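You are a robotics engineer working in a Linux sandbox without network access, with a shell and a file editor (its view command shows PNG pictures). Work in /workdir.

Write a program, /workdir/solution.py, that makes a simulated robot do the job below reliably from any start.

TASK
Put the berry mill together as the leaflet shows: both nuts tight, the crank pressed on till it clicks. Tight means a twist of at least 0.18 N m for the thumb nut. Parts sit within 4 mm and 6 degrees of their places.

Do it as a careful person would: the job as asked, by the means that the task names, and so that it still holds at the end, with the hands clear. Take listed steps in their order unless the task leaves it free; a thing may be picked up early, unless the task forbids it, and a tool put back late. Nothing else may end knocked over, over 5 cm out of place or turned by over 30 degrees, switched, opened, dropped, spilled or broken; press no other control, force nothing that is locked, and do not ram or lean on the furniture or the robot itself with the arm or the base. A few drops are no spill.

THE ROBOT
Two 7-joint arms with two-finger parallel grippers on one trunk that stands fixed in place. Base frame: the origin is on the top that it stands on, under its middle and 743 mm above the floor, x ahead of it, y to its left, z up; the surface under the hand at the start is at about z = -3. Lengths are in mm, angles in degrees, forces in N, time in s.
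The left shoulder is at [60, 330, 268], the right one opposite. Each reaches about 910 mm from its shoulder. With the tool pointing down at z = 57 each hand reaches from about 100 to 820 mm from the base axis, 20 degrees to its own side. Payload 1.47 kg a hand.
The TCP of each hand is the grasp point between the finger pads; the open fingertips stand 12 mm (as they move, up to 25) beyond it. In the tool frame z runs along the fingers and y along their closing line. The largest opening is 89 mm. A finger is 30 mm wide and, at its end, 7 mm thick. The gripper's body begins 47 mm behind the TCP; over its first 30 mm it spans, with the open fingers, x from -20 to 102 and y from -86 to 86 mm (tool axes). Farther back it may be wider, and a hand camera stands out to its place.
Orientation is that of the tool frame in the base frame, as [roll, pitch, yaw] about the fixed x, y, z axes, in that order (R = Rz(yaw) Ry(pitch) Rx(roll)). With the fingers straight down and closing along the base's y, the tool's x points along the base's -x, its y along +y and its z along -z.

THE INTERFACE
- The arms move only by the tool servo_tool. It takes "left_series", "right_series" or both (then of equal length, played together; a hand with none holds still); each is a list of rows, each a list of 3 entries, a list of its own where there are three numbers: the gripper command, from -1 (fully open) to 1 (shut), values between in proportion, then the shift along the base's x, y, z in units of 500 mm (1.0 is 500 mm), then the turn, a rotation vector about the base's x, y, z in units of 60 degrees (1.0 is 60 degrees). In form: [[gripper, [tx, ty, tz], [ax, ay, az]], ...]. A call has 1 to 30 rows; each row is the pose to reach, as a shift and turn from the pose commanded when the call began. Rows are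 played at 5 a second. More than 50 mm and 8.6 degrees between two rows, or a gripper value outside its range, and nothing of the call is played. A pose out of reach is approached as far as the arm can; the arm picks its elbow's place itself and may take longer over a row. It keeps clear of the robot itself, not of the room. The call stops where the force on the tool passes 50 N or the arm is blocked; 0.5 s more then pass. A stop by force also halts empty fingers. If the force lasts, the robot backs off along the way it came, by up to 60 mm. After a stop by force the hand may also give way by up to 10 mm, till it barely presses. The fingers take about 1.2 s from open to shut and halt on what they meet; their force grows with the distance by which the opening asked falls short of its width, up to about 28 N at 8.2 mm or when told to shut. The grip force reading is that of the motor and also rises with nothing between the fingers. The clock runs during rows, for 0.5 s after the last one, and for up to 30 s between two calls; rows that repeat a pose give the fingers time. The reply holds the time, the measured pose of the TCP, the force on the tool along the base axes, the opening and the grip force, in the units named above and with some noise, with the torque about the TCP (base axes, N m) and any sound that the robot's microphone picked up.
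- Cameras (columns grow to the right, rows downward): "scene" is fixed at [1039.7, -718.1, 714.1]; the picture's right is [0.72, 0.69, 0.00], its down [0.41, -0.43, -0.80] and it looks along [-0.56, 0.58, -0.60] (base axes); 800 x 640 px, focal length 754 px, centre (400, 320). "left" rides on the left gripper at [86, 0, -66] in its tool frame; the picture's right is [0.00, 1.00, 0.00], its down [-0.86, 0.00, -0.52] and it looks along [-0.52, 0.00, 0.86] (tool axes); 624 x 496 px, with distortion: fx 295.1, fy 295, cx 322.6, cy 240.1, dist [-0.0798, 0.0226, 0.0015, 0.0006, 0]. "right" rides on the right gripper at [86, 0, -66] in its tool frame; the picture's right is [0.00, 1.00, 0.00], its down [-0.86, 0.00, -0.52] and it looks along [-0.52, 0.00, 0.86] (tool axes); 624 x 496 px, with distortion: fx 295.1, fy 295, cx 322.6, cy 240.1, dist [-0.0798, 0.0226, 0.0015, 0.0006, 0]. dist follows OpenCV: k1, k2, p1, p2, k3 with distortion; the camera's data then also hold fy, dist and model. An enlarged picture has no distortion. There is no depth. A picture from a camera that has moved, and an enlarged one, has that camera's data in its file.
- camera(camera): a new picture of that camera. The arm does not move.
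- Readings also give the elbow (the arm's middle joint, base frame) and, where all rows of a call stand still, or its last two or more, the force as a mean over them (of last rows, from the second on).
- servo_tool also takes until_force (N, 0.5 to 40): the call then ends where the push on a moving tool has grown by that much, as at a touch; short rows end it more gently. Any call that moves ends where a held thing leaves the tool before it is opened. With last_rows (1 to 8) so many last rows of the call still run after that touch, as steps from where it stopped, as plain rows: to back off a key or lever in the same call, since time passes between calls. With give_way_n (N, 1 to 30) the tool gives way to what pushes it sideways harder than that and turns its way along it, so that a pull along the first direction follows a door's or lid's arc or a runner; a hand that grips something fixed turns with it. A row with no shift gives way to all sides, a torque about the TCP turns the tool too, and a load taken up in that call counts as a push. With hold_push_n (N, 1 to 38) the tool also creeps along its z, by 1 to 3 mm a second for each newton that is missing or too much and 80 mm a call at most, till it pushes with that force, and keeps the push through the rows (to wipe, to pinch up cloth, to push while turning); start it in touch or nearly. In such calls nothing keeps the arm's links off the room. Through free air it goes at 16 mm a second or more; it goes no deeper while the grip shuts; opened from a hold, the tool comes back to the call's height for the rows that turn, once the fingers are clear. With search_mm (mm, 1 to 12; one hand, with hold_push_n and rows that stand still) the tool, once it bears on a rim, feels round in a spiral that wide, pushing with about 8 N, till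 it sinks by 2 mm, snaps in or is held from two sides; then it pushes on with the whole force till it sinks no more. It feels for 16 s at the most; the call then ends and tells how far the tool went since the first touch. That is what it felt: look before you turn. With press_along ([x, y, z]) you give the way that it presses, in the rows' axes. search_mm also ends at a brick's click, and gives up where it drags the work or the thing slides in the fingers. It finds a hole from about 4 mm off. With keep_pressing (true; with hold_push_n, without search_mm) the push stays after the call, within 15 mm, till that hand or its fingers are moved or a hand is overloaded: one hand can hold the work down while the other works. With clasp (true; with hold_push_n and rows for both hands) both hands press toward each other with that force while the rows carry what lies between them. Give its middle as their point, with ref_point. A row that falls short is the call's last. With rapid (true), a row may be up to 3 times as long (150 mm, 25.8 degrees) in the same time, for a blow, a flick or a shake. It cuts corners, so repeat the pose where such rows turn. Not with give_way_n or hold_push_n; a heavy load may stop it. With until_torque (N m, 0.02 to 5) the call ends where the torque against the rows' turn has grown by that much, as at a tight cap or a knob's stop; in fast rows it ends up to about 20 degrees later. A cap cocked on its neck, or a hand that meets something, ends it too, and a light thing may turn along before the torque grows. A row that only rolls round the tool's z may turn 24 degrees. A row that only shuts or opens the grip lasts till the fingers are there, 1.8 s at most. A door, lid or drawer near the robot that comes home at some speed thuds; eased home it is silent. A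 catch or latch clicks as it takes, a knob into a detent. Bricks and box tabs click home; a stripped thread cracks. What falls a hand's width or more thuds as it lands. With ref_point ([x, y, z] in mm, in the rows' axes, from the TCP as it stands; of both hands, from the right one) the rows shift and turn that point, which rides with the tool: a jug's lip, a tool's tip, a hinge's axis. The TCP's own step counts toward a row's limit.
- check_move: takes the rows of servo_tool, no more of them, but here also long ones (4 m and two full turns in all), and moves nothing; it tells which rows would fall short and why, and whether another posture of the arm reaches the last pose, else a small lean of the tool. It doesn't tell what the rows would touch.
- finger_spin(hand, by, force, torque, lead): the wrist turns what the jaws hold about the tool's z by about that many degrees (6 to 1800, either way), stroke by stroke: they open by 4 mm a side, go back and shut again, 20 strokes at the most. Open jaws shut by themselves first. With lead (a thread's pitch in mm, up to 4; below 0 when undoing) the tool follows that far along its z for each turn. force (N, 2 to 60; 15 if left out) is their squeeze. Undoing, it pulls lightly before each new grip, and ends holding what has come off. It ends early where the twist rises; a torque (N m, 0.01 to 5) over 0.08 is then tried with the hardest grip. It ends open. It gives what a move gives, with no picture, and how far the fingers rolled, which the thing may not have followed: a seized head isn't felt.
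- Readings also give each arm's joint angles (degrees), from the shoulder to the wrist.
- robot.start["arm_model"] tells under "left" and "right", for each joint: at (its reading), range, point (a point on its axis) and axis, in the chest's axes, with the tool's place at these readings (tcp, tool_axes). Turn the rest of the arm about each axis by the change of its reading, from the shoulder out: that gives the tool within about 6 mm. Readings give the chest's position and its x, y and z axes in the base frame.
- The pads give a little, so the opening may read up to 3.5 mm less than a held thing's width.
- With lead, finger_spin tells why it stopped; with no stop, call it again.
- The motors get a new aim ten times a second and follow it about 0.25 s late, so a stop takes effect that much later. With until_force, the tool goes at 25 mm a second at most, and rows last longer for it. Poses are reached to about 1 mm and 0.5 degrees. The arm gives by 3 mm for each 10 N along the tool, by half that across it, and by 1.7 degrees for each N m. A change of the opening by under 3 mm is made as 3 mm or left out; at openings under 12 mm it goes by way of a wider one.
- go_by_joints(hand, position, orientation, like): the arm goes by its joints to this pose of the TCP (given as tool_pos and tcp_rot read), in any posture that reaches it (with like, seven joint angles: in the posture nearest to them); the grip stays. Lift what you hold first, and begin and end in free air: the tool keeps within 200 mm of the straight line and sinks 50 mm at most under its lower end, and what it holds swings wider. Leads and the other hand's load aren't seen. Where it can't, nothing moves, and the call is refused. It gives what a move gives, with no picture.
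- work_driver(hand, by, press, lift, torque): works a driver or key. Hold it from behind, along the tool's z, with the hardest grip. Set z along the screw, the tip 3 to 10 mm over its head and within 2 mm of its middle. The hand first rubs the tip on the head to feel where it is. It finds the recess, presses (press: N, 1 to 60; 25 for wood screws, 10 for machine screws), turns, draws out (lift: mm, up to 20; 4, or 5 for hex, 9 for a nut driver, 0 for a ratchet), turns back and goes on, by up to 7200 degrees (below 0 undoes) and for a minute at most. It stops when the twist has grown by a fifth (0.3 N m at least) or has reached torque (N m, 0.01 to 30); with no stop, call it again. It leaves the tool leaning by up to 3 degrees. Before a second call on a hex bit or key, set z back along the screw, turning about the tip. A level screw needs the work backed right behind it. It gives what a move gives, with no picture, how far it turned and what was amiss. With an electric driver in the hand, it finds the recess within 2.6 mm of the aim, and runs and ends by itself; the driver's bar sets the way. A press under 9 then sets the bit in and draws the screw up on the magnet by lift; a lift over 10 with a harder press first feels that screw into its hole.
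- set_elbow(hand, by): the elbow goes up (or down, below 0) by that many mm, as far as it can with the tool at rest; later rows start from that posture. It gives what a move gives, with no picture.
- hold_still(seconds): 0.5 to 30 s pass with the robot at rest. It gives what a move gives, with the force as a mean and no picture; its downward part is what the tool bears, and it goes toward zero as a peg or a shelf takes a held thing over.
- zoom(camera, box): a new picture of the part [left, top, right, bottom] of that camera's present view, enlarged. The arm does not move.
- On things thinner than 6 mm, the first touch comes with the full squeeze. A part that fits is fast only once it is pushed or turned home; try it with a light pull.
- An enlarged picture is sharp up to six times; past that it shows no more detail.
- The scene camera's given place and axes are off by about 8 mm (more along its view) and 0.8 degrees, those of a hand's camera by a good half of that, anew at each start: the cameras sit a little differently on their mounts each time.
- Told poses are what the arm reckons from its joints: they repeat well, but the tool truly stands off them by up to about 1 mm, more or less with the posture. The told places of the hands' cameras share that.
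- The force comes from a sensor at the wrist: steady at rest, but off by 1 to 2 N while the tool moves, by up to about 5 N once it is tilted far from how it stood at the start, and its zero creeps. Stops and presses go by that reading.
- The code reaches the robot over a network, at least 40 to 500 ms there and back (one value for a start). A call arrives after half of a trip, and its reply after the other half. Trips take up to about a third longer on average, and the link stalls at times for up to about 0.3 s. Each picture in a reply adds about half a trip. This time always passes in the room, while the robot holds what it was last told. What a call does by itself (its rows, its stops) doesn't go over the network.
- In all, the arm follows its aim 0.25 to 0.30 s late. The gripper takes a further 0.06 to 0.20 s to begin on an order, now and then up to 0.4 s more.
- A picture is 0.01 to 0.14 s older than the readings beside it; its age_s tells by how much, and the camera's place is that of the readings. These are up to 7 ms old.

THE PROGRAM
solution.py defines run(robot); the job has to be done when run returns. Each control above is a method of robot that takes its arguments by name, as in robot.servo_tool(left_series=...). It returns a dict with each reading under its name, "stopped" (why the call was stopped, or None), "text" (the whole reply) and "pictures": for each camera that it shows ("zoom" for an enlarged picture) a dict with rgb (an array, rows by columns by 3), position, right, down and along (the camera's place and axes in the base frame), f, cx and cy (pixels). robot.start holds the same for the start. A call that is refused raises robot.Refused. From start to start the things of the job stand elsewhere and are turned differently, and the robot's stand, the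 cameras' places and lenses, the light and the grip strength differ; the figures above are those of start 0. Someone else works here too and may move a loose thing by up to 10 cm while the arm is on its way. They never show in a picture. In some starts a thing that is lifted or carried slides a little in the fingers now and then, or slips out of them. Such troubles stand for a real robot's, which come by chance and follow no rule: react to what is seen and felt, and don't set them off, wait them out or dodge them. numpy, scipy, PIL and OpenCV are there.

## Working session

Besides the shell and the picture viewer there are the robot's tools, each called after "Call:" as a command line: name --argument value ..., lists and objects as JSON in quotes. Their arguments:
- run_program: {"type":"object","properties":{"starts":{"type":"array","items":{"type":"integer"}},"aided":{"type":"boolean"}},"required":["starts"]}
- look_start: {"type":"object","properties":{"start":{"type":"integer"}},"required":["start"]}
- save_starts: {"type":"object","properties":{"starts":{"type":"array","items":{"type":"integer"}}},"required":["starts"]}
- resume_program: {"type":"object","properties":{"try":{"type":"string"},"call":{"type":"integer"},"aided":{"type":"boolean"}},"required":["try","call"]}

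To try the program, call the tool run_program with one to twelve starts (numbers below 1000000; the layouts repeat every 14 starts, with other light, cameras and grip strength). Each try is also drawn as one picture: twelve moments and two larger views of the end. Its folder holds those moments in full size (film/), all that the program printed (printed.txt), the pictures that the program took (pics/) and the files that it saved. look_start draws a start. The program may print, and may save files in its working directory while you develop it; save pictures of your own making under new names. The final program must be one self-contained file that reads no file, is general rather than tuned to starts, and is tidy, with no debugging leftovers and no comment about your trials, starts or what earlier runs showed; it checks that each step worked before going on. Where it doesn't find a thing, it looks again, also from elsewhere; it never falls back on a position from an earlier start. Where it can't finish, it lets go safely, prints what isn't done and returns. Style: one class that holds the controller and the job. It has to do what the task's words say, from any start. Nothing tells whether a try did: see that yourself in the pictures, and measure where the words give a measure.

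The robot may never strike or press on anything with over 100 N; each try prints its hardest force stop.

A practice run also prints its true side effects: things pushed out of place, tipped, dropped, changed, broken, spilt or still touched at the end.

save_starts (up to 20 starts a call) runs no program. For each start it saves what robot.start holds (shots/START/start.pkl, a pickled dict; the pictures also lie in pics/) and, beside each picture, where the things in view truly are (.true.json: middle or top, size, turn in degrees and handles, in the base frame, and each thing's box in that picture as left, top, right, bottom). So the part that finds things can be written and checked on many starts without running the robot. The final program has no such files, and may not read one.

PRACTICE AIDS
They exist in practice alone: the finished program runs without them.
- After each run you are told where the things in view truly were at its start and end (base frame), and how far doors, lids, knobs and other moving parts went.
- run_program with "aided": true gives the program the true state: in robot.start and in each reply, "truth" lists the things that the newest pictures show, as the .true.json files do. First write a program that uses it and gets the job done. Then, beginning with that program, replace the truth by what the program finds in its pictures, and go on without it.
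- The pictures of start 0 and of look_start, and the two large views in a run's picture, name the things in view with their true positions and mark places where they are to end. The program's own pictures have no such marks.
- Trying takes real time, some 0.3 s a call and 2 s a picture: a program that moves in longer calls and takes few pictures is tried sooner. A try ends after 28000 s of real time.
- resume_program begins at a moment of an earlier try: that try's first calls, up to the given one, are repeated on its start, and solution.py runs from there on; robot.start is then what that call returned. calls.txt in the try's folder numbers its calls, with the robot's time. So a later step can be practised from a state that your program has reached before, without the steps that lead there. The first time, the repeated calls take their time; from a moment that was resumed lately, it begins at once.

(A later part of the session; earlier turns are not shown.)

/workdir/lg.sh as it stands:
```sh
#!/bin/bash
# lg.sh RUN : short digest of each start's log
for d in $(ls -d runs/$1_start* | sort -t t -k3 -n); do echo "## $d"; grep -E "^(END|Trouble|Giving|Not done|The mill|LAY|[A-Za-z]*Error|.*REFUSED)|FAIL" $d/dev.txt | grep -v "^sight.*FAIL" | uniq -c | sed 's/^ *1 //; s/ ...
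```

```bash
cd /workdir && ./lg.sh 039 170
```

```text
## runs/039_start200
291 REFUSED go_by_joints it found no way there; nothing moved [ 39. 333. 540.] [-38. -56.  -2.  94.  -3. 148. -14.]
END pan[-2,0,2] lon[-2,0,0] sho[0,0,0] cap[1,0,0] cap[0,-1,0] hop[0,-1,-1] nut[-1,0,1] nut[-1,0,1] cra[0,0,0]y1
The mill is put together.
## runs/039_start201
62 REFUSED go_by_joints it found no way there; nothing moved [-43.  36. 787.] [126.  -9. -42.  41.  46. 113.  75.]
SHORT FAIL left [11.4  2.2] [-43.  36. 787.]
Trouble: the short roller does not go into its seat.
LAY short roller [ 670. -180.   14.] [0. 0. 1.]
Trouble: the crank has slipped out of the fingers.
END pan[0,-1,2] lon[-1,0,0] sho[-1,-1,0] cap[-1,-1,0] cap[-1,0,0] hop[-1,0,0] nut[-1,-1,2] nut[0,0,2] cra[1,1,0]y1
The mill is put together.
## runs/039_start202
END pan[1,-1,2] lon[-1,0,0] sho[2,0,0] cap[1,0,0] cap[1,-1,0] hop[-1,0,-1] nut[0,-1,0] nut[0,0,0] cra[1,0,0]
The mill is put together.
## runs/039_start203
72 REFUSED go_by_joints it found no way there; nothing moved [ 178. -406.  565.] [-24. -62.   4. 108. -10. 107.  14.]
LAY pan [ 304. -326.   -1.] [0. 0. 1.]
LAY cap [265. 225.  -1.] [0. 0. 1.]
END pan[0,0,2] lon[-2,0,0] sho[2,0,0] cap[1,0,0]y-1 cap[0,1,0] hop[1,1,-1] nut[0,0,1] nut[0,1,1] cra[1,0,0]y-3
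The mill is put together.
## runs/039_start204
Trouble: the pan has slipped out of the fingers.
Trouble: the cap has slipped out of the fingers.
LAY crank [475. -40.   8.] [0. 1. 0.]
2 Trouble: the crank has slipped out of the fingers.
END pan[0,-1,1] lon[-2,0,0] sho[1,0,0] cap[-1,0,1]y-1 cap[0,1,1] hop[0,-1,0] nut[0,0,1] nut[0,0,1] cra[0,-1,0]y-2
The mill is put together.
## runs/039_start205
LAY pan [580. 192.  -3.] [0. 0. 1.]
LAY nut [ 445. -135.   -3.] [0. 0. 1.]
END pan[-1,-1,3] lon[-2,0,1] sho[-2,0,1] cap[0,0,1] cap[0,0,1] hop[0,-1,1] nut[0,-1,2] nut[-1,0,2] cra[0,0,0]y-1
The mill is put together.
## runs/039_start206
LAY long roller [ 253. -128.   13.] [0. 0. 1.]
Trouble: the crank does not go into its seat.
LAY crank [445. -20.   6.] [0. 1. 0.]
END pan[-1,0,3] lon[-2,-1,0] sho[-1,0,0] cap[-1,0,1]y-1 cap[-1,0,1] hop[-2,0,0] nut[0,-1,2] nut[0,0,2] cra[0,0,0]y1
The mill is put together.
## runs/039_start209
Trouble: the pan has slipped out of the fingers.
Trouble: the long roller has slipped out of the fingers.
Trouble: the nut is not where it was.
LAY nut [452.  45.   2.] [ 0. -1.  0.]
LAY nut [445.  45. -10.] [0. 0. 1.]
END pan[-1,0,3]y1 lon[-3,0,0] sho[0,0,0] cap[0,0,0]y1 cap[-1,0,0]y-2 hop[-1,-1,0] nut[0,1,1] nut[0,0,1] cra[1,1,0]y-1
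The mill is put together.
```

```bash
cd /workdir && cat src/a_head.py src/b_solid.py src/d_arm.py
```

```text
"""Puts the berry mill together: pan, rollers, caps, nuts, hopper, crank.

Lengths are in mm, angles in degrees, forces in N. A pose is a 4x4 matrix.
"""
import contextlib
import itertools
from types import SimpleNamespace

import cv2
import numpy as np
from scipy import ndimage, optimize
from scipy.sparse import csgraph
from scipy.spatial.transform import Rotation

HANDS = ("left", "right")
X, Y, Z = np.eye(3)
Record = type("Record", (SimpleNamespace,), {"__eq__": object.__eq__, "__ne__": object.__ne__,
                                             "__hash__": object.__hash__})  # compared by identity


# ------------------------------------------------------------------ poses

def pose(position=(0, 0, 0), rotation=np.eye(3)):
    result = np.eye(4)
    result[:3, :3], result[:3, 3] = rotation, position
    return result


def shift(x=0.0, y=0.0, z=0.0):
    return pose((x, y, z))


def turn(axis, angle):
    return pose(rotation=Rotation.from_rotvec(np.radians(angle) * np.asarray(axis, float)).as_matrix())


def nudge(step):
    """The pose given by a shift and a rotation vector, six numbers."""
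    return pose(step[:3], Rotation.from_rotvec(step[3:], degrees=True).as_matrix())


def inverse(p):
    return pose(-p[:3, :3].T @ p[:3, 3], p[:3, :3].T)


def apply(p, points):
    return np.asarray(points, float) @ p[:3, :3].T + p[:3, 3]


def unit(v):
    return v / np.maximum(np.linalg.norm(v, axis=-1, keepdims=True), 1e-9)


def bearing(v):
    return float(np.degrees(np.arctan2(v[1], v[0])))


def wrap(angle):
    return (angle + 180) % 360 - 180


def gap(a, b):
    """Shift and rotation vector, in the outer axes, that lead from pose a to pose b."""
    spin = Rotation.from_matrix(b[:3, :3] @ a[:3, :3].T).as_rotvec(degrees=True)
    return np.r_[b[:3, 3] - a[:3, 3], spin]


def apart(a, b):
    """Distance and angle between two poses."""
    step = gap(a, b)
    return np.linalg.norm(step[:3]), np.linalg.norm(step[3:])


def blend(a, b, share):
    step = gap(a, b) * share
    return pose(a[:3, 3] + step[:3], nudge(step)[:3, :3] @ a[:3, :3])


def moved(p, offset):
    """The pose shifted along the outer axes."""
    return pose(offset) @ p


# ----------------------------------------------------------------- solids

TABLE, RED, WOOD, BRASS, BLACK, WHITE, BLUE, STEEL, BROWN, HOLE, ROBOT = range(11)


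def prism(outline, axis, low, high, stuff, smooth=False):
    """A convex outline (in the two axes that follow `axis`) drawn out from low to high."""
    outline = np.asarray(outline, float)
    ends = [np.c_[np.full(len(outline), level), outline] for level in (low, high)]
    return Record(corners=np.roll(np.vstack(ends), axis, axis=1), stuff=stuff, smooth=smooth)


def box(x, y, z, stuff):
    return prism([(x[0], y[0]), (x[1], y[0]), (x[1], y[1]), (x[0], y[1])], 2, z[0], z[1], stuff)


def circle(radius, centre=(0, 0), sides=20):
    angle = np.arange(sides) * 2 * np.pi / sides
    return np.c_[np.cos(angle), np.sin(angle)] * radius * (1 + 3.3 / sides ** 2) + centre


def rod(axis, centre, radius, low, high, stuff, sides=20):
    return prism(circle(radius, centre, sides), axis, low, high, stuff, smooth=True)


def build(solids, scale=1.0):
    """Gathers convex solids into the arrays that ray casting and edge finding need."""
    corners, normals, levels, first, stuff, edges, faces, smooth = ([] for _ in range(8))
    for solid in solids:
        points = solid.corners * scale
        count, base, face = len(points) // 2, len(corners), len(normals)
        first.append(face)
        spans = [(i, (i + 1) % count, i + count) for i in range(count)]
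        spans += [(o, o + count // 3, o + 2 * count // 3) for o in (0, count)]
        for a, b, c in spans:
            normal = unit(np.cross(points[b] - points[a], points[c] - points[a]))
            normal *= np.sign(normal @ (points[a] - points.mean(0)))
            normals.append(normal)
            levels.append(normal @ points[a])
            stuff.append(solid.stuff)
        for i in range(count):
            a, b = base + i, base + (i + 1) % count
            edges += [(a, b), (a + count, b + count), (a, a + count)]
            faces += [(face + i, face + count), (face + i, face + count + 1),
                      (face + i, face + (i - 1) % count)]
            smooth += [False, False, solid.smooth]
        corners.extend(points)
    corners = np.array(corners)
    lows, highs = (np.array([end(solid.corners, 0) for solid in solids]) * scale for end in (np.min, np.max))
    middle = (corners.min(0) + corners.max(0)) / 2
    return Record(corners=corners, normals=np.array(normals), levels=np.array(levels),
                  first=np.array(first), stuff=np.array(stuff), edges=np.array(edges),
                  faces=np.array(faces), smooth=np.array(smooth), lows=lows, highs=highs, middle=middle,
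                  radius=np.linalg.norm(corners - middle, axis=1).max())


def cast(bodies, origin, rays):
    """First hit of each ray on the (shape, pose) bodies: ray lengths, normals, stuffs, body numbers."""
    depth, normal = np.full(len(rays), 1e6), np.zeros((len(rays), 3))
    stuff, owner = np.full(len(rays), TABLE), np.full(len(rays), -1)
    for number, (shape, place) in enumerate(bodies):
        start, ways = apply(inverse(place), origin), rays @ place[:3, :3]
        aside = np.linalg.norm(np.cross(unit(ways), shape.middle - start), axis=1)
        near = np.flatnonzero(aside < shape.radius)
        if not len(near):
            continue
        slope = (ways[near] @ shape.normals.T).astype(np.float32)
        slope[slope == 0] = 1e-12
        reach = (shape.levels - shape.normals @ start).astype(np.float32) / slope
        entering = np.where(slope < 0, reach, np.float32(-1e6))
        enter = np.maximum.reduceat(entering, shape.first, axis=1)
        leave = np.minimum.reduceat(np.where(slope > 0, reach, np.float32(1e6)), shape.first, axis=1)
        enter = np.where((enter < leave) & (enter > 0), enter, np.float32(1e6)).min(1)
        closer = enter < depth[near]
        face = (entering[closer] == enter[closer, None]).argmax(1)
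        near = near[closer]
        depth[near], stuff[near], owner[near] = enter[closer], shape.stuff[face], number
        normal[near] = shape.normals[face] @ place[:3, :3].T
    return depth, normal, stuff, owner


def box_distance(points, low, high):
    return np.linalg.norm(np.maximum(np.maximum(low - points, points - high), 0), axis=-1)


def body_gaps(centres, radii, bodies, enough=40.0):
    """Least gap, up to `enough`, between each of n sets of balls and the (shape, pose) bodies."""
    points, radii = centres.reshape(-1, 3), np.tile(radii, len(centres))
    gaps = np.full(len(points), enough)
    for shape, place in bodies:
        local = (points - place[:3, 3]) @ place[:3, :3]
        near = np.flatnonzero(box_distance(local, shape.lows.min(0), shape.highs.max(0)) - radii < gaps)
        for some in np.array_split(near, len(near) // 4000 + 1) if len(near) else ():
            planes = np.maximum.reduceat(local[some] @ shape.normals.T - shape.levels, shape.first, axis=1)
            boxes = box_distance(local[some, None], shape.lows, shape.highs)
            distance = np.where(planes < 0, planes, np.maximum(planes, boxes)).min(1)
            gaps[some] = np.minimum(gaps[some], distance - radii[some])
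    return gaps.reshape(centres.shape[:2]).min(1)


def ball_gaps(centres, radii, others, other_radii):
    """Least gap between each of n sets of balls and other balls (one set, or one for each)."""
    squares = ((centres ** 2).sum(-1)[..., None] - 2 * centres @ others.swapaxes(-1, -2)
               + (others ** 2).sum(-1)[..., None, :])
    return (np.sqrt(np.maximum(squares, 0)) - radii[:, None] - other_radii).min((1, 2))


def bottom(shape, place):
    return apply(place, shape.corners)[:, 2].min()


def skin(shape, spacing=22.0):
    """Points along the edges of a shape, about `spacing` apart."""
    ends = shape.corners[shape.edges]
    points = np.vstack([np.linspace(a, b, int(np.linalg.norm(a - b) / spacing) + 2) for a, b in ends])
    points = points[np.argsort(-np.linalg.norm(points - shape.middle, axis=1))]
    return points[np.unique(np.round(points / spacing * 1.5), axis=0, return_index=True)[1]]


# -------------------------------------------------------------------- arms

SIDE = {"left": -1.0, "right": 1.0}
LINKS = np.array([(0, 0, 0), (0, 0, 0), (0, 0, 293), (52.5, 0, 0), (-77.5, 0, 342.5), (0, 0, 0), (-76, 0, 97)])
TOOL_LENGTH = 149.8
WRIST, FULL_STRETCH = 247.0, 722.0  # the wrist lies so far behind the TCP, and at most so far from the shoulder
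LOWEST = np.array([-167.0, -108, -167, 30, -167, -86, -167])
HIGHEST = np.array([167.0, 110, 167, 174, 167, 168, 167])
JOINT_WEIGHTS = np.array([1.0, 1.0, 0.7, 0.7, 0.4, 0.4, 0.2])
WIDEST = 89.0
CAMERA_MOUNT = pose((86, 0, -66), np.array([[0, -0.8552, -0.5183], [1, 0, 0], [0, -0.5183, 0.8552]]))
# The right arm's links as capsules (link, one end, other end, radius); the left is its mirror image.
CAPSULES = [
    (0, (0, -15, 0), (0, 80, 0), 53), (1, (0, 85, 0), (0, 75, 125), 49), (1, (0, 60, 130), (0, 0, 135), 51),
    (1, (0, 0, 170), (0, 0, 210), 48), (2, (15, 5, -50), (52, 15, 0), 49), (2, (52, -25, 0), (52, -62, 0), 47),
    (3, (-20, -65, 20), (-77, -65, 85), 44), (3, (-77, -30, 88), (-77, 0, 90), 45),
    (3, (-77, 0, 125), (-77, 0, 200), 44), (4, (0, -30, -110), (0, -60, -75), 36),
    (4, (0, -60, -40), (0, -58, 0), 39), (5, (0, -20, 0), (0, 15, 0), 45), (5, (-40, 0, 10), (-76, 0, 0), 45),
    (5, (-76, 0, 30), (-76, 0, 55), 43)]


def beads(a, b, radius, spacing=35):
    """Balls (x, y, z, radius) strung from a to b."""
    count = int(np.ceil(np.linalg.norm(np.subtract(a, b)) / spacing)) + 1
    return np.c_[np.linspace(a, b, count), np.full(count, radius)]


ARM_BALLS = np.vstack([beads(a, b, radius) for _, a, b, radius in CAPSULES])
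ARM_LINKS = np.concatenate([[link] * len(beads(a, b, radius)) for link, a, b, radius in CAPSULES])


def other(hand):
    return HANDS[1 - HANDS.index(hand)]


def shoulder(hand):
    return np.array([60.0, -330.0 * SIDE[hand], 268.0])


def column(hand):
    return beads(shoulder(hand) * (1, 1, 0.15), shoulder(hand) * (1, 1, 0.85), 53)


def fingertip(width):
    """How far the fingertips stand beyond the TCP at an opening."""
    return np.sqrt(56.0 ** 2 - (width / 2 - 7.5) ** 2) - 30.0


def hand_balls(width):
    """The gripper at an opening, as balls in the tool frame."""
    tip, pad = fingertip(width), width / 2
    knuckle = [np.interp(width, (0, 44, WIDEST), values) for values in ((44, 64, 77), (-43, -51, -68))]
    half = [(x, pad + 3.5, tip - 3.5, 3.5) for x in (-12.5, -4, 4, 12.5)]
    half += [(x, pad + 7, tip - back, 7) for x in (-9, 9) for back in (15, 27, 39)]
    half += [(x, pad + 12, tip - 46, 9) for x in (-6, 6)]
    half += [(0, pad + 24, tip - 57, 9), (0, *knuckle, 9)]
    half += [(x, y, -60, 14) for x in (-12, 12) for y in (12, 38)]
    half += [(0, 23, -92, 31), (0, 16, -130, 38), (0, 44, -169, 13), (-44, 6, -94, 17), (-44, 6, -112, 17)]
    centre = [(0, 0, -166, 41), (94, 0, -84, 21), (72, 0, -100, 9), (55, 0, -112, 9)]
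    return np.vstack([half, np.array(half) * (1, -1, 1, 1), centre])


def link_frames(hand, joints):
    """Rotations (n, 7, 3, 3) and origins (n, 7, 3) of the links for n postures."""
    angles = np.radians(np.atleast_2d(joints))
    rotations, origins = np.empty((len(angles), 7, 3, 3)), np.empty((len(angles), 7, 3))
    rotation, origin = np.tile(np.eye(3), (len(angles), 1, 1)), shoulder(hand)
    for i in range(7):
        origin = origin + rotation @ LINKS[i]
        a, b, angle = (2, 0, angles[:, i]) if i % 2 else (0, 1, angles[:, i] * SIDE[hand])
        cos, sin = np.cos(angle)[:, None], np.sin(angle)[:, None]
        rotation[:, :, a], rotation[:, :, b] = (cos * rotation[:, :, a] + sin * rotation[:, :, b],
                                                cos * rotation[:, :, b] - sin * rotation[:, :, a])
        rotations[:, i], origins[:, i] = rotation, origin
    return rotations, origins


def tool_of(rotations, origins):
    tools = np.tile(np.eye(4), (len(origins), 1, 1))
    tools[:, :3, :3] = rotations[:, 6] * (-1, -1, 1)
    tools[:, :3, 3] = origins[:, 6] + TOOL_LENGTH * rotations[:, 6, :, 2]
    return tools


def forward(hand, joints):
    return tool_of(*link_frames(hand, joints))


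def arm_centres(hand, rotations, origins):
    local = ARM_BALLS[:, :3] * (1, SIDE[hand], 1)
    return np.einsum("nbij,bj->nbi", rotations[:, ARM_LINKS], local) + origins[:, ARM_LINKS]


def carried(tools, balls):
    """Centres (n, balls, 3) of tool-frame balls at n tool poses."""
    return balls[:, :3] @ tools[:, :3, :3].transpose(0, 2, 1) + tools[:, None, :3, 3]


def lowest(tools, balls):
    return (carried(tools, balls)[..., 2] - balls[:, 3]).min(1)


def solve_joints(hand, tools, joints, rounds=25, wrap_wrist=False):
    """Damped least squares from the given postures to the tool poses; returns postures and success."""
    joints = np.array(joints, float)
    done, active = np.zeros(len(joints), bool), np.arange(len(joints))
    for _ in range(rounds):
        rotations, origins = link_frames(hand, joints[active])
        now, goal = tool_of(rotations, origins), tools[active]
        spin = Rotation.from_matrix(goal[:, :3, :3] @ now[:, :3, :3].transpose(0, 2, 1)).as_rotvec()
        error = np.c_[goal[:, :3, 3] - now[:, :3, 3], 250 * spin]
        there = np.linalg.norm(error, axis=1) < 0.3
        done[active[there]] = True
        if there.all():
            break
        axes = np.stack([rotations[:, i, :, 1] if i % 2 else rotations[:, i, :, 2] * SIDE[hand]
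                         for i in range(7)], 1)
        rates = np.concatenate([np.cross(axes, now[:, None, :3, 3] - origins), 250 * axes], 2)[~there]
        active, error = active[~there], error[~there]
        normal = rates.transpose(0, 2, 1) @ rates + 60 * np.eye(6)
        step = np.degrees(rates @ np.linalg.solve(normal, error[..., None]))[..., 0]
        ahead = joints[active] + step / np.maximum(1, np.abs(step).max(1, keepdims=True) / 25)
        if wrap_wrist:
            ahead[:, 6] = wrap(ahead[:, 6])
        joints[active] = np.clip(ahead, LOWEST, HIGHEST)
    return joints, done


def seed_postures(hand, tools, swivels):
    """Rough elbow-up postures (tools x swivels, 7) to start the solver from."""
    wrist = tools[:, :3, 3] - WRIST * tools[:, :3, 2] - shoulder(hand)
    heading = np.degrees(np.arctan2(wrist[:, 1], wrist[:, 0])) * SIDE[hand]
    out = np.maximum(np.hypot(wrist[:, 0], wrist[:, 1]) - 70, 60)
    span = np.clip(np.hypot(out, wrist[:, 2]), 200, 640)
    elbow = np.degrees(np.arccos((span ** 2 - 297.7 ** 2 - 351.2 ** 2) / (2 * 297.7 * 351.2))) + 22.9
    lift = np.degrees(np.arctan2(out, wrist[:, 2])
                      - np.arccos((297.7 ** 2 + span ** 2 - 351.2 ** 2) / (2 * 297.7 * span))) - 10.2
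    seeds = np.zeros((len(tools), len(swivels), 7))
    seeds[..., 0], seeds[..., 2] = heading[:, None] + swivels, -np.asarray(swivels)
    seeds[..., 1], seeds[..., 3] = lift[:, None], elbow[:, None]
    seeds = seeds.reshape(-1, 7)
    rest = (link_frames(hand, seeds)[0][:, 3].transpose(0, 2, 1)
            @ (np.repeat(tools[:, :3, :3], len(swivels), 0) * (-1, -1, 1)))
    seeds[:, 4] = np.degrees(np.arctan2(rest[:, 1, 2], rest[:, 0, 2])) * SIDE[hand]
    seeds[:, 5] = np.degrees(np.arccos(np.clip(rest[:, 2, 2], -1, 1)))
    seeds[:, 6] = np.degrees(np.arctan2(rest[:, 2, 1], -rest[:, 2, 0])) * SIDE[hand]
    folded = np.abs(seeds[:, 4]) > 120
    seeds[folded, 4:] = wrap(seeds[folded, 4:] * (1, -1, 1) + (180, 0, 180))
    return np.clip(seeds, LOWEST, HIGHEST)


def legs(hand, start, goal):
    """Postures that cut a joint move into pieces in which the tool keeps near a straight line and
    makes less than half a turn."""
    if np.abs(goal - start).max() < 0.5:
        return []
    tools = forward(hand, np.linspace(start, goal, 9))
    places = tools[:, :3, 3]
    if (np.linalg.norm(places - np.linspace(places[0], places[-1], 9), axis=1).max() < 110
            and places[:, 2].min() > min(places[0, 2], places[-1, 2]) - 25
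            and sum(apart(a, b)[1] for a, b in zip(tools, tools[1:])) < 160):
        return [goal]
    return legs(hand, start, (start + goal) / 2) + legs(hand, (start + goal) / 2, goal)


def escapes(hand, postures, count, random):
    """Postures in which the tool stands somewhere above or ahead of where it does in the given ones."""
    seeds = np.repeat(postures, count, axis=0)
    if not count:
        return seeds
    tools = forward(hand, seeds)
    tools[:, :3, 3] += random.uniform((-40, -120, 0), (220, 120, 260), (len(seeds), 3)) * random.random((len(seeds), 1))
    found, solved = solve_joints(hand, tools, seeds)
    return found[solved]


def shortest_path(nodes, links, free):
    """The shortest way from the first posture to the second, or None. Those two are linked to all the others,
    and each other to so many of its nearest; free(postures) tells where the arm may be."""
    lengths = np.linalg.norm((nodes[:, None] - nodes) * JOINT_WEIGHTS, axis=2)
    linked = lengths.argsort(1).argsort(1) <= links
    linked[:2] = True
    a, b = np.nonzero(np.triu(linked | linked.T, 1))
    for parts in 2 ** np.arange(1, 9):
        shares = np.arange(1, parts, 2)[:, None] / parts
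        coarse = np.flatnonzero(np.abs((nodes[a] - nodes[b]) * JOINT_WEIGHTS).sum(1) > 2 * parts)
        good = np.ones(len(a), bool)
        for some in np.array_split(coarse, len(coarse) * parts // 800 + 1) if len(coarse) else ():
            tests = nodes[a[some], None] * shares + nodes[b[some], None] * (1 - shares)
            good[some] = free(tests.reshape(-1, 7)).reshape(len(some), -1).all(1)
        a, b = a[good], b[good]
    graph = np.zeros_like(lengths)
    graph[a, b] = lengths[a, b] + 6
    before, path = csgraph.dijkstra(graph, directed=False, indices=0, return_predecessors=True)[1], [1]
    while path[-1] > 0:
        path.append(before[path[-1]])
    return nodes[path[::-1]] if path[-1] == 0 else None


def awkwardness(joints):
    """A cost that grows near joint ends and singular postures and with a swivelled elbow."""
    to_end = np.minimum(joints - LOWEST, HIGHEST - joints)
    near_end = np.clip(1 - to_end / (15, 15, 15, 15, 15, 15, 25), 0, 1) ** 2
    straight_wrist = np.clip(1 - np.abs(joints[..., 5]) / 25, 0, 1)
    return (2 * near_end.sum(-1) + 2 * straight_wrist + (joints[..., 2] / 110) ** 2
            + (joints[..., 4] / 110) ** 2 + (joints[..., 6] / 240) ** 2 + (joints[..., 5] < 0))


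def fixtures(table):
    """The table top, the arms' foot plates and the pole between the arms, as bodies."""
    solids = [box((-3000, 3000), (-3000, 3000), (table - 200, table), TABLE)]
    feet = [solid for y in (-330, 330) for solid in (
        box((-7, 127), (y - 67, y + 67), (table, 4), ROBOT), rod(2, (60, y), 65, 0, 16, ROBOT, 12),
        box((-45, 60), (y - 32, y + 32), (15, 75), ROBOT))]
    stand = [rod(2, (0, 0), 50, table, 48, ROBOT, 12), rod(2, (0, 0), 36, 48, 75, ROBOT, 12),
             box((-112, 52), (-29, 29), (72, 92), ROBOT)]
    pole = build([rod(2, (0, 0), 28, -10, 620, ROBOT, 8), box((-70, 70), (-80, 80), (600, 760), ROBOT)])
    return [(build(group), np.eye(4)) for group in (solids, feet[:3], feet[3:], stand)] + [
        (pole, shift(z=90) @ turn(Y, -13.7))]


def facing_down(heading, tilt=0.0):
    """Tool rotation with the fingers down and the camera looking along the heading, tilted that way."""
    return turn(Z, heading) @ turn(Y, 180 - tilt)


def looking_at(target, distance, heading, dip):
    """The tool pose whose camera sees the target in its middle, `dip` degrees below level."""
    tool = facing_down(heading, 58.8 - dip)
    camera = tool @ CAMERA_MOUNT
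    return moved(tool, np.asarray(target, float) - distance * camera[:3, 2] - camera[:3, 3])
```

```bash
cd /workdir && cat src/e_see.py
```

```text
# ------------------------------------------------------------------ seeing

# The stuffs' colours against the table's, as log(R/G), log(B/G), log(brightness): middles, then spreads.
COLOURS = np.array([
    (0.00, 0.00, -0.05, 0.03, 0.035, 0.45), (0.82, -0.03, -0.80, 0.19, 0.25, 0.55),
    (0.35, -0.22, -0.02, 0.07, 0.13, 0.42), (0.32, -0.60, -0.15, 0.09, 0.26, 0.50),
    (0.09, 0.18, -0.82, 0.05, 0.08, 0.40), (0.125, 0.10, 0.35, 0.04, 0.08, 0.35),
    (-0.07, 0.49, -0.25, 0.09, 0.12, 0.45), (0.10, 0.13, 0.20, 0.05, 0.07, 0.60),
    (0.29, -0.04, -0.36, 0.055, 0.09, 0.30), (0.09, 0.18, -0.85, 0.05, 0.08, 0.45)], np.float32)
SHADE, BOUNCE = (0, 0, -0.8), (0, -0.25, -1.2)  # what shade does to a colour, and light that comes off the table
WIDE_REACHES = (16, 12, 8, 6, 4, 3, 2)
GRIPPER_EDGE = 0.75  # the slope below a hand camera's axis from which on it sees only the gripper's body
FINE = 2000  # pictures are kept as whole numbers, in so many steps to the unit


def make_view(camera, picture, mount, balls):
    """An undistorted picture with its camera's pose, and the depth at which the robot's balls cover it."""
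    told = pose(picture["position"], np.array([picture["right"], picture["down"], picture["along"]]).T)
    rgb = picture["rgb"].astype(np.float32)
    level = np.log(cv2.GaussianBlur(rgb, (0, 0), 1.0) + 6)
    tint = np.dstack([level[..., 0] - level[..., 1], level[..., 2] - level[..., 1], level.mean(2)])
    view = Record(camera=camera, told=told, place=told @ mount, f=picture["f"], table=None,
                  centre=np.array([picture["cx"], picture["cy"]]) - 0.5, size=np.array(rgb.shape[1::-1]),
                  tint=np.int16(FINE * tint), smooth=np.int16(FINE * cv2.GaussianBlur(np.sqrt(rgb), (0, 0), 0.8)),
                  robot=np.full(rgb.shape[:2], 30000, np.int16))
    centres = apply(inverse(view.place), balls[:, :3])
    for i in np.argsort(-centres[:, 2]):
        radius = balls[i, 3] + 0.015 * np.linalg.norm(centres[i])
        rim = centres[i] + circle(radius, sides=10) @ across(centres[i])[:2]
        if rim[:, 2].min() > 3:
            outline = np.clip(project(view, rim), -2e4, 2e4).astype(np.int32)
            cv2.fillConvexPoly(view.robot, outline, float(centres[i, 2] - balls[i, 3] / 2))
    if camera in HANDS:
        view.robot[max(int(view.centre[1] + GRIPPER_EDGE * view.f), 0):] = 0
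    return view


def across(direction):
    """Three unit rows: two across the direction and one along it."""
    along = unit(np.asarray(direction, float))
    first = unit(np.cross(along, X if abs(along[0]) < 0.8 else Y))
    return np.array([first, np.cross(along, first), along])


def project(view, local):
    return local[..., :2] / np.maximum(local[..., 2:], 1e-3) * view.f + view.centre


def rays_to(view, spots):
    return np.c_[(spots - view.centre) / view.f, np.ones(len(spots))]


def pick(image, spots):
    """The image's values at the spots, (..., 2)."""
    flat = spots.reshape(-1, 2).astype(np.float32)
    rows = np.resize(flat, (len(flat) // 1000 + 1, 1000, 2))
    values = cv2.remap(image, rows, None, cv2.INTER_LINEAR, borderMode=cv2.BORDER_REPLICATE) / np.float32(FINE)
    return values.reshape(-1, *image.shape[2:])[:len(flat)].reshape(*spots.shape[:-1], *image.shape[2:])


def in_sight(view, local, border=2):
    """Which points, in the camera's frame, lie in the picture and are not behind the robot."""
    spots = project(view, local)
    within = ((spots > border) & (spots < view.size - 1 - border)).all(-1) & (local[..., 2] > 20)
    columns, rows = np.clip(np.round(spots), 0, view.size - 1).astype(int).T
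    return within & (view.robot[rows, columns] > local[..., 2])


def table_tint(view, table):
    """The greenest of the common colours where the view meets the table top, or None."""
    local = apply(inverse(view.place), plan_grid((400, 0, table), 75, 8.0))
    tint = pick(view.tint, project(view, local))[in_sight(view, local)]
    if len(tint) < 300:
        return None
    counts, reds, blues = np.histogram2d(tint[:, 0], tint[:, 1], 80, ((-0.5, 0.3), (-0.7, 0.1)))
    counts = ndimage.gaussian_filter(counts, 1.5)
    peaks = np.argwhere((counts == ndimage.maximum_filter(counts, 7)) & (counts > 0.2 * counts.max()))
    red, blue = min(peaks, key=lambda peak: 2 * peak[0] + peak[1])
    return np.median(tint[np.hypot(tint[:, 0] - reds[red], tint[:, 1] - blues[blue]) < 0.05], axis=0)


def likeness(view, spots, light=0.0):
    """For each spot and stuff, how well the colour suits it: 1 for the stuff that it suits best.
    Wood may be as yellow as brass, and brass may glint white."""
    tint = pick(view.tint, spots) - (view.table + light).astype(np.float32)
    misfit = (((tint[..., None, :] - COLOURS[:, :3]) / COLOURS[:, 3:]) ** 2).sum(-1)
    suits = np.exp((misfit.min(-1, keepdims=True) - misfit) / 5).astype(np.float32)
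    suits[..., WOOD] = np.maximum(suits[..., WOOD], 0.85 * suits[..., BRASS] * (tint[..., 0] > 0.2))
    suits[..., BRASS] = np.maximum(suits[..., BRASS], 0.75 * suits[..., WHITE] * (tint[..., 2] > 0.35))
    return suits


def plan_grid(middle, half, step):
    """A level square of (2 half + 1)^2 points, x in the outer order."""
    line = np.arange(-half, half + 1) * step
    return np.stack(np.meshgrid(line, line, [0.0], indexing="ij"), -1).reshape(-1, 3) + middle


def plan_view(view, grid, bodies):
    """The picture laid onto a grid: likenesses (n, n, stuffs) and where neither robot nor bodies show."""
    side, local = int(np.sqrt(len(grid))), apply(inverse(view.place), grid)
    seen, origin = in_sight(view, local), view.place[:3, 3]
    colours = np.zeros((len(grid), len(COLOURS)), np.float32)
    colours[seen] = likeness(view, project(view, local[seen]))
    covered = np.zeros(len(grid), bool)
    covered[seen] = cast(bodies, origin, grid[seen] - origin)[3] >= 0
    seen = seen.reshape(side, side) & ~ndimage.binary_dilation(covered.reshape(side, side))
    return colours.reshape(side, side, -1) * seen[..., None], seen.astype(np.float32)


def table_outline(views, table):
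    """The convex outline of the table top, as far as the views show it."""
    grid = plan_grid((350, 0, table), 110, 10.0)
    green = np.max([ndimage.binary_opening(plan_view(view, grid, ())[0][..., TABLE] > 0.9) for view in views], 0)
    patches = ndimage.label(ndimage.binary_opening(green, iterations=2))[0].ravel()
    sizes = np.bincount(patches, patches > 0)
    return cv2.convexHull(grid[sizes[patches] > 0.2 * sizes.max(), :2].astype(np.float32))


def inside(outline, spot):
    """How far the spot lies inside the outline; below 0 outside."""
    return cv2.pointPolygonTest(outline, (float(spot[0]), float(spot[1])), True)


def likely_spots(views, shape, bodies, middle, reach):
    """Places where the views show a patch of the shape's main stuff amid the table, the best first."""
    step = max(shape.radius / 8, reach / 150)
    grid = plan_grid(middle, int(reach / step), step)
    total, weight, size = 0.0, 0.5, shape.radius / step
    for view in views:
        colours, seen = plan_view(view, grid, bodies)
        near, wide = (ndimage.gaussian_filter(seen, share * size) for share in (0.35, 1.1))
        patch = ndimage.gaussian_filter(colours[..., shape.stuff[0]], 0.35 * size)
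        table = ndimage.gaussian_filter(colours[..., TABLE], 1.1 * size) / np.maximum(wide, 0.1)
        total, weight = total + patch * np.minimum(table * 2, 1), weight + near
    score = total / weight
    peaks = np.flatnonzero((score == ndimage.maximum_filter(score, int(size) + 2)) & (score > 0.06))
    return grid[peaks[np.argsort(-score.ravel()[peaks])]]


def match(views, shape, places, slack, bodies):
    """Slides the shape, in each of the places, up to `slack` over the table; the best score and place."""
    step, half = shape.radius / 13, 22
    middle, spare = np.mean([apply(place, shape.middle) for place in places], axis=0), int(slack / step) + 1
    inner, side = plan_grid(middle, half, step), 2 * half + 1
    laid = [(view, *plan_view(view, plan_grid(middle, half + spare, step), bodies)) for view in views]
    worth = [seen[half:-half, half:-half].mean() * unit(view.place[:3, 3] - middle)[2] for view, _, seen in laid]
    laid = [laid[i] for i in np.argsort(worth)[::-1][:3]]
    main, best = shape.stuff[0], (0.0, places[0])
    for place in places:
        suits, asked = 0.0, 0.0
        for view, colours, seen in laid:
            origin = view.place[:3, 3]
            _, _, stuff, owner = (array.reshape(side, side, -1)[..., 0]
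                                  for array in cast([(shape, place)], origin, inner - origin))
            body = owner >= 0
            ring = ndimage.binary_dilation(body, iterations=2) & ~body
            foreign = np.maximum(colours[..., main], 0.6 * (seen - colours[..., TABLE]))
            asked = asked + slide(foreign, ring) + 0.15 * body.sum() / len(laid)
            for each in np.unique(stuff[body]):
                patch = (stuff == each) * (body.sum() / (stuff == each).sum()) ** 0.25
                suits, asked = suits + slide(colours[..., each], patch), asked + slide(seen, patch)
        score = suits / (asked + 1e-6) * 1.15
        if score.max() > best[0]:
            offset = (np.array(np.unravel_index(score.argmax(), score.shape)) - spare) * step
            best = float(score.max()), moved(place, (*offset, 0))
    return best


def slide(image, template):
    return cv2.matchTemplate(np.ascontiguousarray(image), template.astype(np.float32), cv2.TM_CCORR)


def resting(shape, down, yaw, spot, table):
    """The shape lying on the table with its side `down` below and its middle over the spot."""
    rotation = Rotation.align_vectors([-Z], [down])[0].as_matrix()
    place = turn(Z, yaw) @ pose(rotation=rotation)
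    middle = apply(place, shape.middle)
    return moved(place, (spot[0] - middle[0], spot[1] - middle[1], table - bottom(shape, place)))


def search(views, kind, shape, down, level, spot, bodies):
    """The best score and place for such a thing near the spot, lying on its side `down` at the level."""
    period = 360 / len(kind.twins) if abs(down[2]) == 1 else 360
    places = [resting(shape, down, yaw, spot, level) for yaw in np.arange(0, period, 20)]
    score, place = match(views, shape, places, shape.radius * 0.7, bodies)
    if score < 0.25:
        return score, place
    return match(views, shape, [spun(shape, place, yaw) for yaw in range(-12, 13, 4)], shape.radius * 0.2, bodies)


def spun(shape, place, yaw):
    """The place turned about the upright through the shape's middle."""
    pivot = pose(apply(place, shape.middle))
    return pivot @ turn(Z, yaw) @ inverse(pivot) @ place


def find_leaflet(views, table, bodies):
    """The leaflet, from the notch that it cuts into the table and from its printed pictures: score and place."""
    step, half, spare = 10.0, 115, 30
    low = [plan_view(view, plan_grid((350, 0, table), half, step), bodies) for view in views]
    green = np.max([colours[..., TABLE] for colours, _ in low], axis=0)
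    ground = 2 * green - np.max([seen for _, seen in low], axis=0)
    prints = {}
    for height, view in itertools.product(PRINTED, views):
        local = apply(inverse(view.place), plan_grid((350, 0, table + height), half, step))
        red = ((pick(view.tint, project(view, local))[:, 0] - view.table[0]) * in_sight(view, local)).reshape(green.shape)
        ink, paper = ndimage.uniform_filter(1.0 * (red > 0.21), 3), 1.0 * (abs(red - 0.13) < 0.07)
        prints.setdefault(height, []).append((ink, ndimage.uniform_filter(paper, 2)))
    cells, best = plan_grid((0, 0, 0), spare, step), (-np.inf, None)
    for yaw in range(0, 360, 3):
        x, y, _ = apply(turn(Z, -yaw), cells).T.reshape(3, 2 * spare + 1, -1)

        def mean(inner, outer, near, far):
            area = (abs(x) >= inner) & (abs(x) < outer) & (y > near) & (y < far)
            return slide(ground, area / area.sum())

        def at(image, *offset):
            return np.roll(image, -np.round(apply(turn(Z, yaw), (*offset, 0))[:2] / step).astype(int), (0, 1))

        score = mean(0, 220, -136, -100) - mean(0, 200, -92, 0) + mean(222, 270, -110, -50) / 2
        for height, columns in PRINTED.items():
            marks = np.max([ink * at(paper, 52, 0) * at(paper, -52, 0) for ink, paper in prints[height]], axis=0)
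            marks = ndimage.maximum_filter(marks, 2)
            score += 0.6 * sum(at(marks, column, 141 * height / 265 - 96) for column in columns)[spare:-spare, spare:-spare]
        if score.max() > best[0]:
            offset = (np.array(np.unravel_index(score.argmax(), score.shape)) - (half - spare)) * step
            best = float(score.max()), shift(350 + offset[0], offset[1], table) @ turn(Z, yaw)
    return best


def find_table_end(views, leaflet, bodies):
    """The pose of the table's edge behind the leaflet: x runs along it and y away from the table."""
    grid = plan_grid((0, -150, 0), 170, 5.0)
    laid = [plan_view(view, apply(leaflet, grid), bodies) for view in views]
    green = ndimage.binary_opening(np.max([colours[..., TABLE] > 0.9 for colours, _ in laid], axis=0), iterations=2)
    beyond = np.max([seen for _, seen in laid], axis=0).astype(bool) & ~green
    border = grid[(green & ndimage.binary_dilation(ndimage.binary_opening(beyond, iterations=2))).ravel()]

    def sharpness(yaw):
        counts = [np.histogram(line, 400, (-1200, 1200))[0] * 1.0 for line in apply(turn(Z, -yaw), border).T[:2]]
        return (ndimage.gaussian_filter1d(counts, 1.0) ** 2).sum() * (1 - (yaw / 25) ** 2)

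    square = turn(Z, max(np.arange(-12, 12.1, 0.5), key=sharpness))
    depth = apply(inverse(square), grid)[:, 1].reshape(green.shape)
    end = max(range(90, 131, 5), key=lambda end: (green.astype(float) - beyond)[(depth > 60) & (depth < end)].sum())
    return leaflet @ square @ shift(y=end)


def edge_points(view, shape, local, others, spacing=6.0):
    """Points of the shape (at `local` in the camera's frame) on edges that should show, and their pixel normals."""
    front = (shape.normals @ inverse(local)[:3, 3] > shape.levels)[shape.faces]
    ends = shape.corners[shape.edges[(front[:, 0] != front[:, 1]) | (front[:, 0] & ~shape.smooth)]]
    spans = np.diff(project(view, apply(local, ends)), axis=1)[:, 0]
    counts = np.minimum(np.linalg.norm(spans, axis=1) / spacing + 0.7, 60).astype(int)
    share = np.concatenate([(np.arange(count) + 0.5) / max(count, 1) for count in counts])[:, None]
    ends, normals = np.repeat(ends, counts, 0), np.repeat(unit(spans)[:, ::-1] * (1, -1), counts, 0)
    points = ends[:, 0] * (1 - share) + ends[:, 1] * share
    shown = in_sight(view, apply(local, points), 6)
    points, normals = points[shown], normals[shown]
    spots = project(view, apply(local, points))
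    bodies = [(shape, local)] + [(other_shape, inverse(view.place) @ place) for other_shape, place in others]
    rays = rays_to(view, np.vstack([spots, spots + 1.5 * normals, spots - 1.5 * normals]))
    depth, facing, stuff, _ = (np.split(array, 3) for array in cast(bodies, np.zeros(3), rays))
    step = (stuff[1] != stuff[2]) | ((facing[1] * facing[2]).sum(1) < 0.9) | (abs(depth[1] - depth[2]) > 6)
    shown = step & (depth[0] > apply(local, points)[:, 2] - 0.8)
    return points[shown], normals[shown]


def edge_offsets(view, spots, normals, reach):
    """How far along each normal the most telling edge of the picture lies; nan where there is none."""
    steps = np.arange(-reach - 1, reach + 1.01, 0.5)
    lines = spots[:, None] + normals[:, None] * steps[:, None]
    profile = sum(pick(view.smooth, lines + normals[:, None, ::-1] * (side, -side)) for side in (-2, 0, 2)) / 3
    change = profile[:, 2:] - profile[:, :-2]
    slope = np.linalg.norm(change - 0.6 * change.mean(2, keepdims=True), axis=2)
    before, here, after, steps = slope[:, :-2], slope[:, 1:-1], slope[:, 2:], steps[2:-2]
    worth = np.where((here > before) & (here >= after), np.sqrt(here) * np.exp(-(steps / reach) ** 2), 0)
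    best = np.arange(len(spots)), worth.argmax(1)
    bend = np.minimum(before[best] - 2 * here[best] + after[best], -1e-6)
    return np.where(worth[best] > 0.225, steps[best[1]] + 0.25 * (before[best] - after[best]) / bend, np.nan)


def fit_edges(views, shape, model, spreads, others=(), reaches=(9, 6, 4, 3, 2)):
    """Adjusts numbers, each expected within its spread, till the shape at model(numbers, view), a pose in the
    camera's frame, lies on the pictures' edges. Returns them and the share of its edges that were found."""
    spreads, numbers, support = np.asarray(spreads, float), np.zeros(len(spreads)), 0.0
    for reach in reaches:
        pairs, asked = [], 0
        for view in views:
            local = model(numbers * spreads, view)
            points, normals = edge_points(view, shape, local, others)
            spots = project(view, apply(local, points))
            offsets = edge_offsets(view, spots, normals, reach) if len(points) else np.zeros(0)
            found, asked = np.isfinite(offsets), asked + len(points)
            pairs.append((view, points[found], normals[found], ((spots * normals).sum(1) + offsets)[found]))

        def misses(trial):
            return np.concatenate([(project(view, apply(model(trial * spreads, view), points)) * normals).sum(1) - at
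                                   for view, points, normals, at in pairs])

        miss = misses(numbers)
        if len(miss) < 8:
            return numbers * spreads, 0.0
        rates = np.column_stack([(misses(numbers + 0.01 * axis) - miss) / 0.01 for axis in np.eye(len(numbers))])
        step = np.zeros(len(numbers))
        for _ in range(6):
            weights = min(1, 60 * len(views) / len(miss)) / (1 + ((miss + rates @ step) / (reach / 3)) ** 2)
            step = -np.linalg.solve((rates.T * weights) @ rates + np.eye(len(step)), (rates.T * weights) @ miss + numbers)
        numbers, support = numbers + step, np.sum(abs(miss + rates @ step) < 1.5) / asked
    return numbers * spreads, support


def refine(views, shape, place, spreads, others=(), reaches=(9, 6, 4, 3, 2), pivot=None):
    """The place put right by the edges, free within the spreads along and about the pivot's axes; also the support."""
    pivot = pose(apply(place, shape.middle)) if pivot is None else pivot

    def placed(numbers):
        return pivot @ nudge(numbers) @ inverse(pivot) @ place

    numbers, support = fit_edges(views, shape, lambda numbers, view: inverse(view.place) @ placed(numbers),
                                 spreads, others, reaches)
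    return placed(numbers), support


def agreement(view, shape, place, others=()):
    """How well the view's colours suit the shape at the place, and the share of the shape that it shows."""
    origin = view.place[:3, 3]
    middle = apply(place, shape.middle)
    rays = plan_grid((0, 0, 0), 20, shape.radius / 18) @ across(middle - origin) + middle - origin
    depth, normals, stuff, owner = cast([(shape, place)], origin, rays)
    rays, depth, normals, stuff = (array[owner == 0] for array in (rays, depth, normals, stuff))
    local = (rays * depth[:, None]) @ view.place[:3, :3]
    shown = in_sight(view, local) & (cast(others, origin, rays)[0] > depth)
    if not shown.any():
        return 0.0, 0.0
    spots = project(view, local[shown])
    suits = np.max([likeness(view, spots), 0.8 * likeness(view, spots, SHADE),
                    0.8 * likeness(view, spots, BOUNCE) * (normals[shown, 2:] < 0.1)], axis=0)
    return suits[np.arange(len(spots)), stuff[shown]].mean(), shown.mean()


def nearest_views(views, spot, bodies):
    """The two views that show the spot largest, those of the hands before the fixed camera's."""
    clear = [view for view in views if in_sight(view, apply(inverse(view.place), [spot]), 8)[0]
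             and cast(bodies, view.place[:3, 3], (spot - view.place[:3, 3])[None])[0][0] > 1]
    return sorted(clear, key=lambda view: (view.camera not in HANDS, np.linalg.norm(spot - view.place[:3, 3])))[:2]


def suitability(views, shape, place, others):
    """How well the colours suit the shape at the place, over all that the views show of it."""
    suits, shown = np.array([agreement(view, shape, place, others) for view in views]).T
    return (suits @ shown) / (shown.sum() + 0.01)


def settle(views, shape, place, others, spread=6.0, level=True):
    """Fits a thing to the views that show it best: how well it suits, and its place.
    A level thing keeps its height and its tilt."""
    middle = apply(place, shape.middle)
    worth = np.array([agreement(view, shape, place, others)[1] * view.f / np.linalg.norm(middle - view.place[:3, 3])
                      * (1.0 if view.camera in HANDS else 0.2) for view in views])
    views = [views[i] for i in np.argsort(-worth)[:4] if worth[i] > 0.3 * worth.max()]
    if not views:
        return Record(rating=0.0, place=place)
    reaches = [reach for reach in WIDE_REACHES if reach <= max(worth.max() * spread * 1.5, 4)] + [2]
    spreads = (spread, spread, 0.3, 0.2, 0.2, spread) if level else np.full(6, spread)
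    place, support = refine(views, shape, place, spreads, others, reaches)
    return Record(rating=support * suitability(views, shape, place, others), place=place)


def by_evidence(views, shape, fits):
    """Fits of a thing on its different faces, the likeliest first: more edges at stake weigh more."""
    for fit in fits:
        edges = sum(len(edge_points(view, shape, inverse(view.place) @ fit.place, ())[0]) for view in views)
        fit.evidence = fit.rating * edges ** 0.35
    return sorted(fits, key=lambda fit: -fit.evidence)


def best_of(fits, margin=0.0):
    """The best of the fits; the first, unless another beats it by the margin."""
    fits = list(fits)
    return max(fits, key=lambda fit: fit.rating + margin * (fit is fits[0]), default=Record(rating=0.0, place=None))


def track(views, shape, place, others, spread):
    """Fits a thing near the place where it was; where that suits poorly, also from places round about."""
    fit = settle(views, shape, place, others, spread)
    offsets = circle(5, sides=6) if fit.rating < 0.6 else ()
    return best_of([fit] + [settle(views, shape, moved(place, (x, y, 0)), others, spread) for x, y in offsets], 0.1)


def perch(views, shape, place, others):
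    """Fits a thing that the first view shows at the place, but that may lie higher and askew on something."""
    ray = views[0].place[:3, 3] - apply(place, shape.middle)
    fits = [settle(views, shape, moved(place, lift * ray / ray[2]), others, 10, level=False) for lift in (3, 10, 18, 30)]
    again = settle(views, shape, best_of(fits).place, others, 10, level=False)
    return best_of([settle(views, shape, place, others), again] + fits, 0.12)


def fit_leaflet(views, guess, table, others):
    """The leaflet's place and scale, by its edges, and their support."""
    foot = moved(guess, (0, 0, table - guess[2, 3])) @ shift(y=-96)

    def placed(numbers):
        return foot @ shift(*numbers[:2]) @ turn(Z, numbers[2]) @ shift(y=96 * (1 + numbers[3]))

    def model(numbers, view):
        local = inverse(view.place) @ placed(numbers)
        return pose(local[:3, 3] / (1 + numbers[3]), local[:3, :3])

    numbers, support = fit_edges(views, build(LEAFLET.solids[:1]), model, (10, 10, 3, 0.04), others, (12, 9, 6, 4, 3))
    return Record(place=placed(numbers), scale=1 + numbers[3], support=support)
```

```bash
cd /workdir && cat runs/03[179]_start*/dev.txt | grep -o "heard[^']*" | sed 's/[0-9.]\+/N/g' | sort | uniq -c; cat runs/039_start20[01]/dev.txt | grep "torque asked" | cut -c1-420 | head -3; cat > fin.sh <<'EOF'
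#!/bin/bash
cd /workdir/src; cat a_head.py b_solid.py c_parts.py d_arm.py e_see.py g_motion.py f_look.py h_handle.py i_job.py z_run.py > ../solution.py
EOF
chmod +x fin.sh; ./fin.sh; wc solution.py; grep -n '.\{121,\}' src/[a-i]_*.py | cut -c1-200; python -m pyflakes solution.py 2>&1 | head; python -m pycodestyle --max-line-length=120 solution.py 2>&1 | head -5
```

```text
     20 heard: snap
      4 heard: thud
 . 287 finge {'by': 170.0, 'force': 15, 'torque': 0.3, 'lead': 1.0} STOP l [337.0, -207.1, 157.1] F [0.2, 0.0, -0.2] w 38.8 q [44, 32, 24, 89, -14, 63, -7]  ['stopped: the twist at the wrist rose to the torque asked for']
 . 353 finge {'by': 170.0, 'force': 15, 'torque': 0.3, 'lead': 1.0} STOP r [442.2, -145.8, 157.4] F [-0.7, -0.7, -0.5] w 36.9 q [12, -4, 14, 133, 1, 50, 36]  ['stopped: the twist at the wrist rose to the torque asked for']
 . 377 finge {'by': 170.0, 'force': 15, 'torque': 0.3, 'lead': 1.0} STOP l [623.1, 74.5, 155.6] F [0.1, 0.3, 0.3] w 38.1 q [19, 33, 8, 83, -4, 65, 8]  ['stopped: the twist at the wrist rose to the torque asked for']
  2286  14766 123425 solution.py
src/c_parts.py:41:    return legs + [box((-13.85, 13.85), (-35.65, 35.65), (14.8, 26.5), BRASS), rod(2, (0, 0), 3.6, 14.78, 26.52, BLACK, 12)]
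src/e_see.py:207:        red = ((pick(view.tint, project(view, local))[:, 0] - view.table[0]) * in_sight(view, local)).reshape(green.shape)
src/e_see.py:225:            score += 0.6 * sum(at(marks, column, 141 * height / 265 - 96) for column in columns)[spare:-spare, spare:-spare]
src/e_see.py:309:            step = -np.linalg.solve((rates.T * weights) @ rates + np.eye(len(step)), (rates.T * weights) @ miss + numbers)
src/e_see.py:395:    fits = [settle(views, shape, moved(place, lift * ray / ray[2]), others, 10, level=False) for lift in (3, 10, 18, 30)]
src/f_look.py:72:                hands = sorted(HANDS, key=lambda each: np.linalg.norm(target - shoulder(each)) + 500 * self.parked(each))
src/f_look.py:240:        for hand in self.go_round(middle, 240 + shape.radius, STEEP_DIPS, others, self.hand_facing(shape, guess, others)):
src/f_look.py:245:            fits = [fit for fit in self.candidates(kind, views[0], middle, level, kind.faces, masks) if fit.rating > 0.12]
src/h_handle.py:260:            way = puts and self.way_to_lay(thing, takes, puts, most_flips) or self.way_to_lay(thing, takes, None, most_flips)
python3.13: No module named pyflakes
python3.13: No module named pycodestyle
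```

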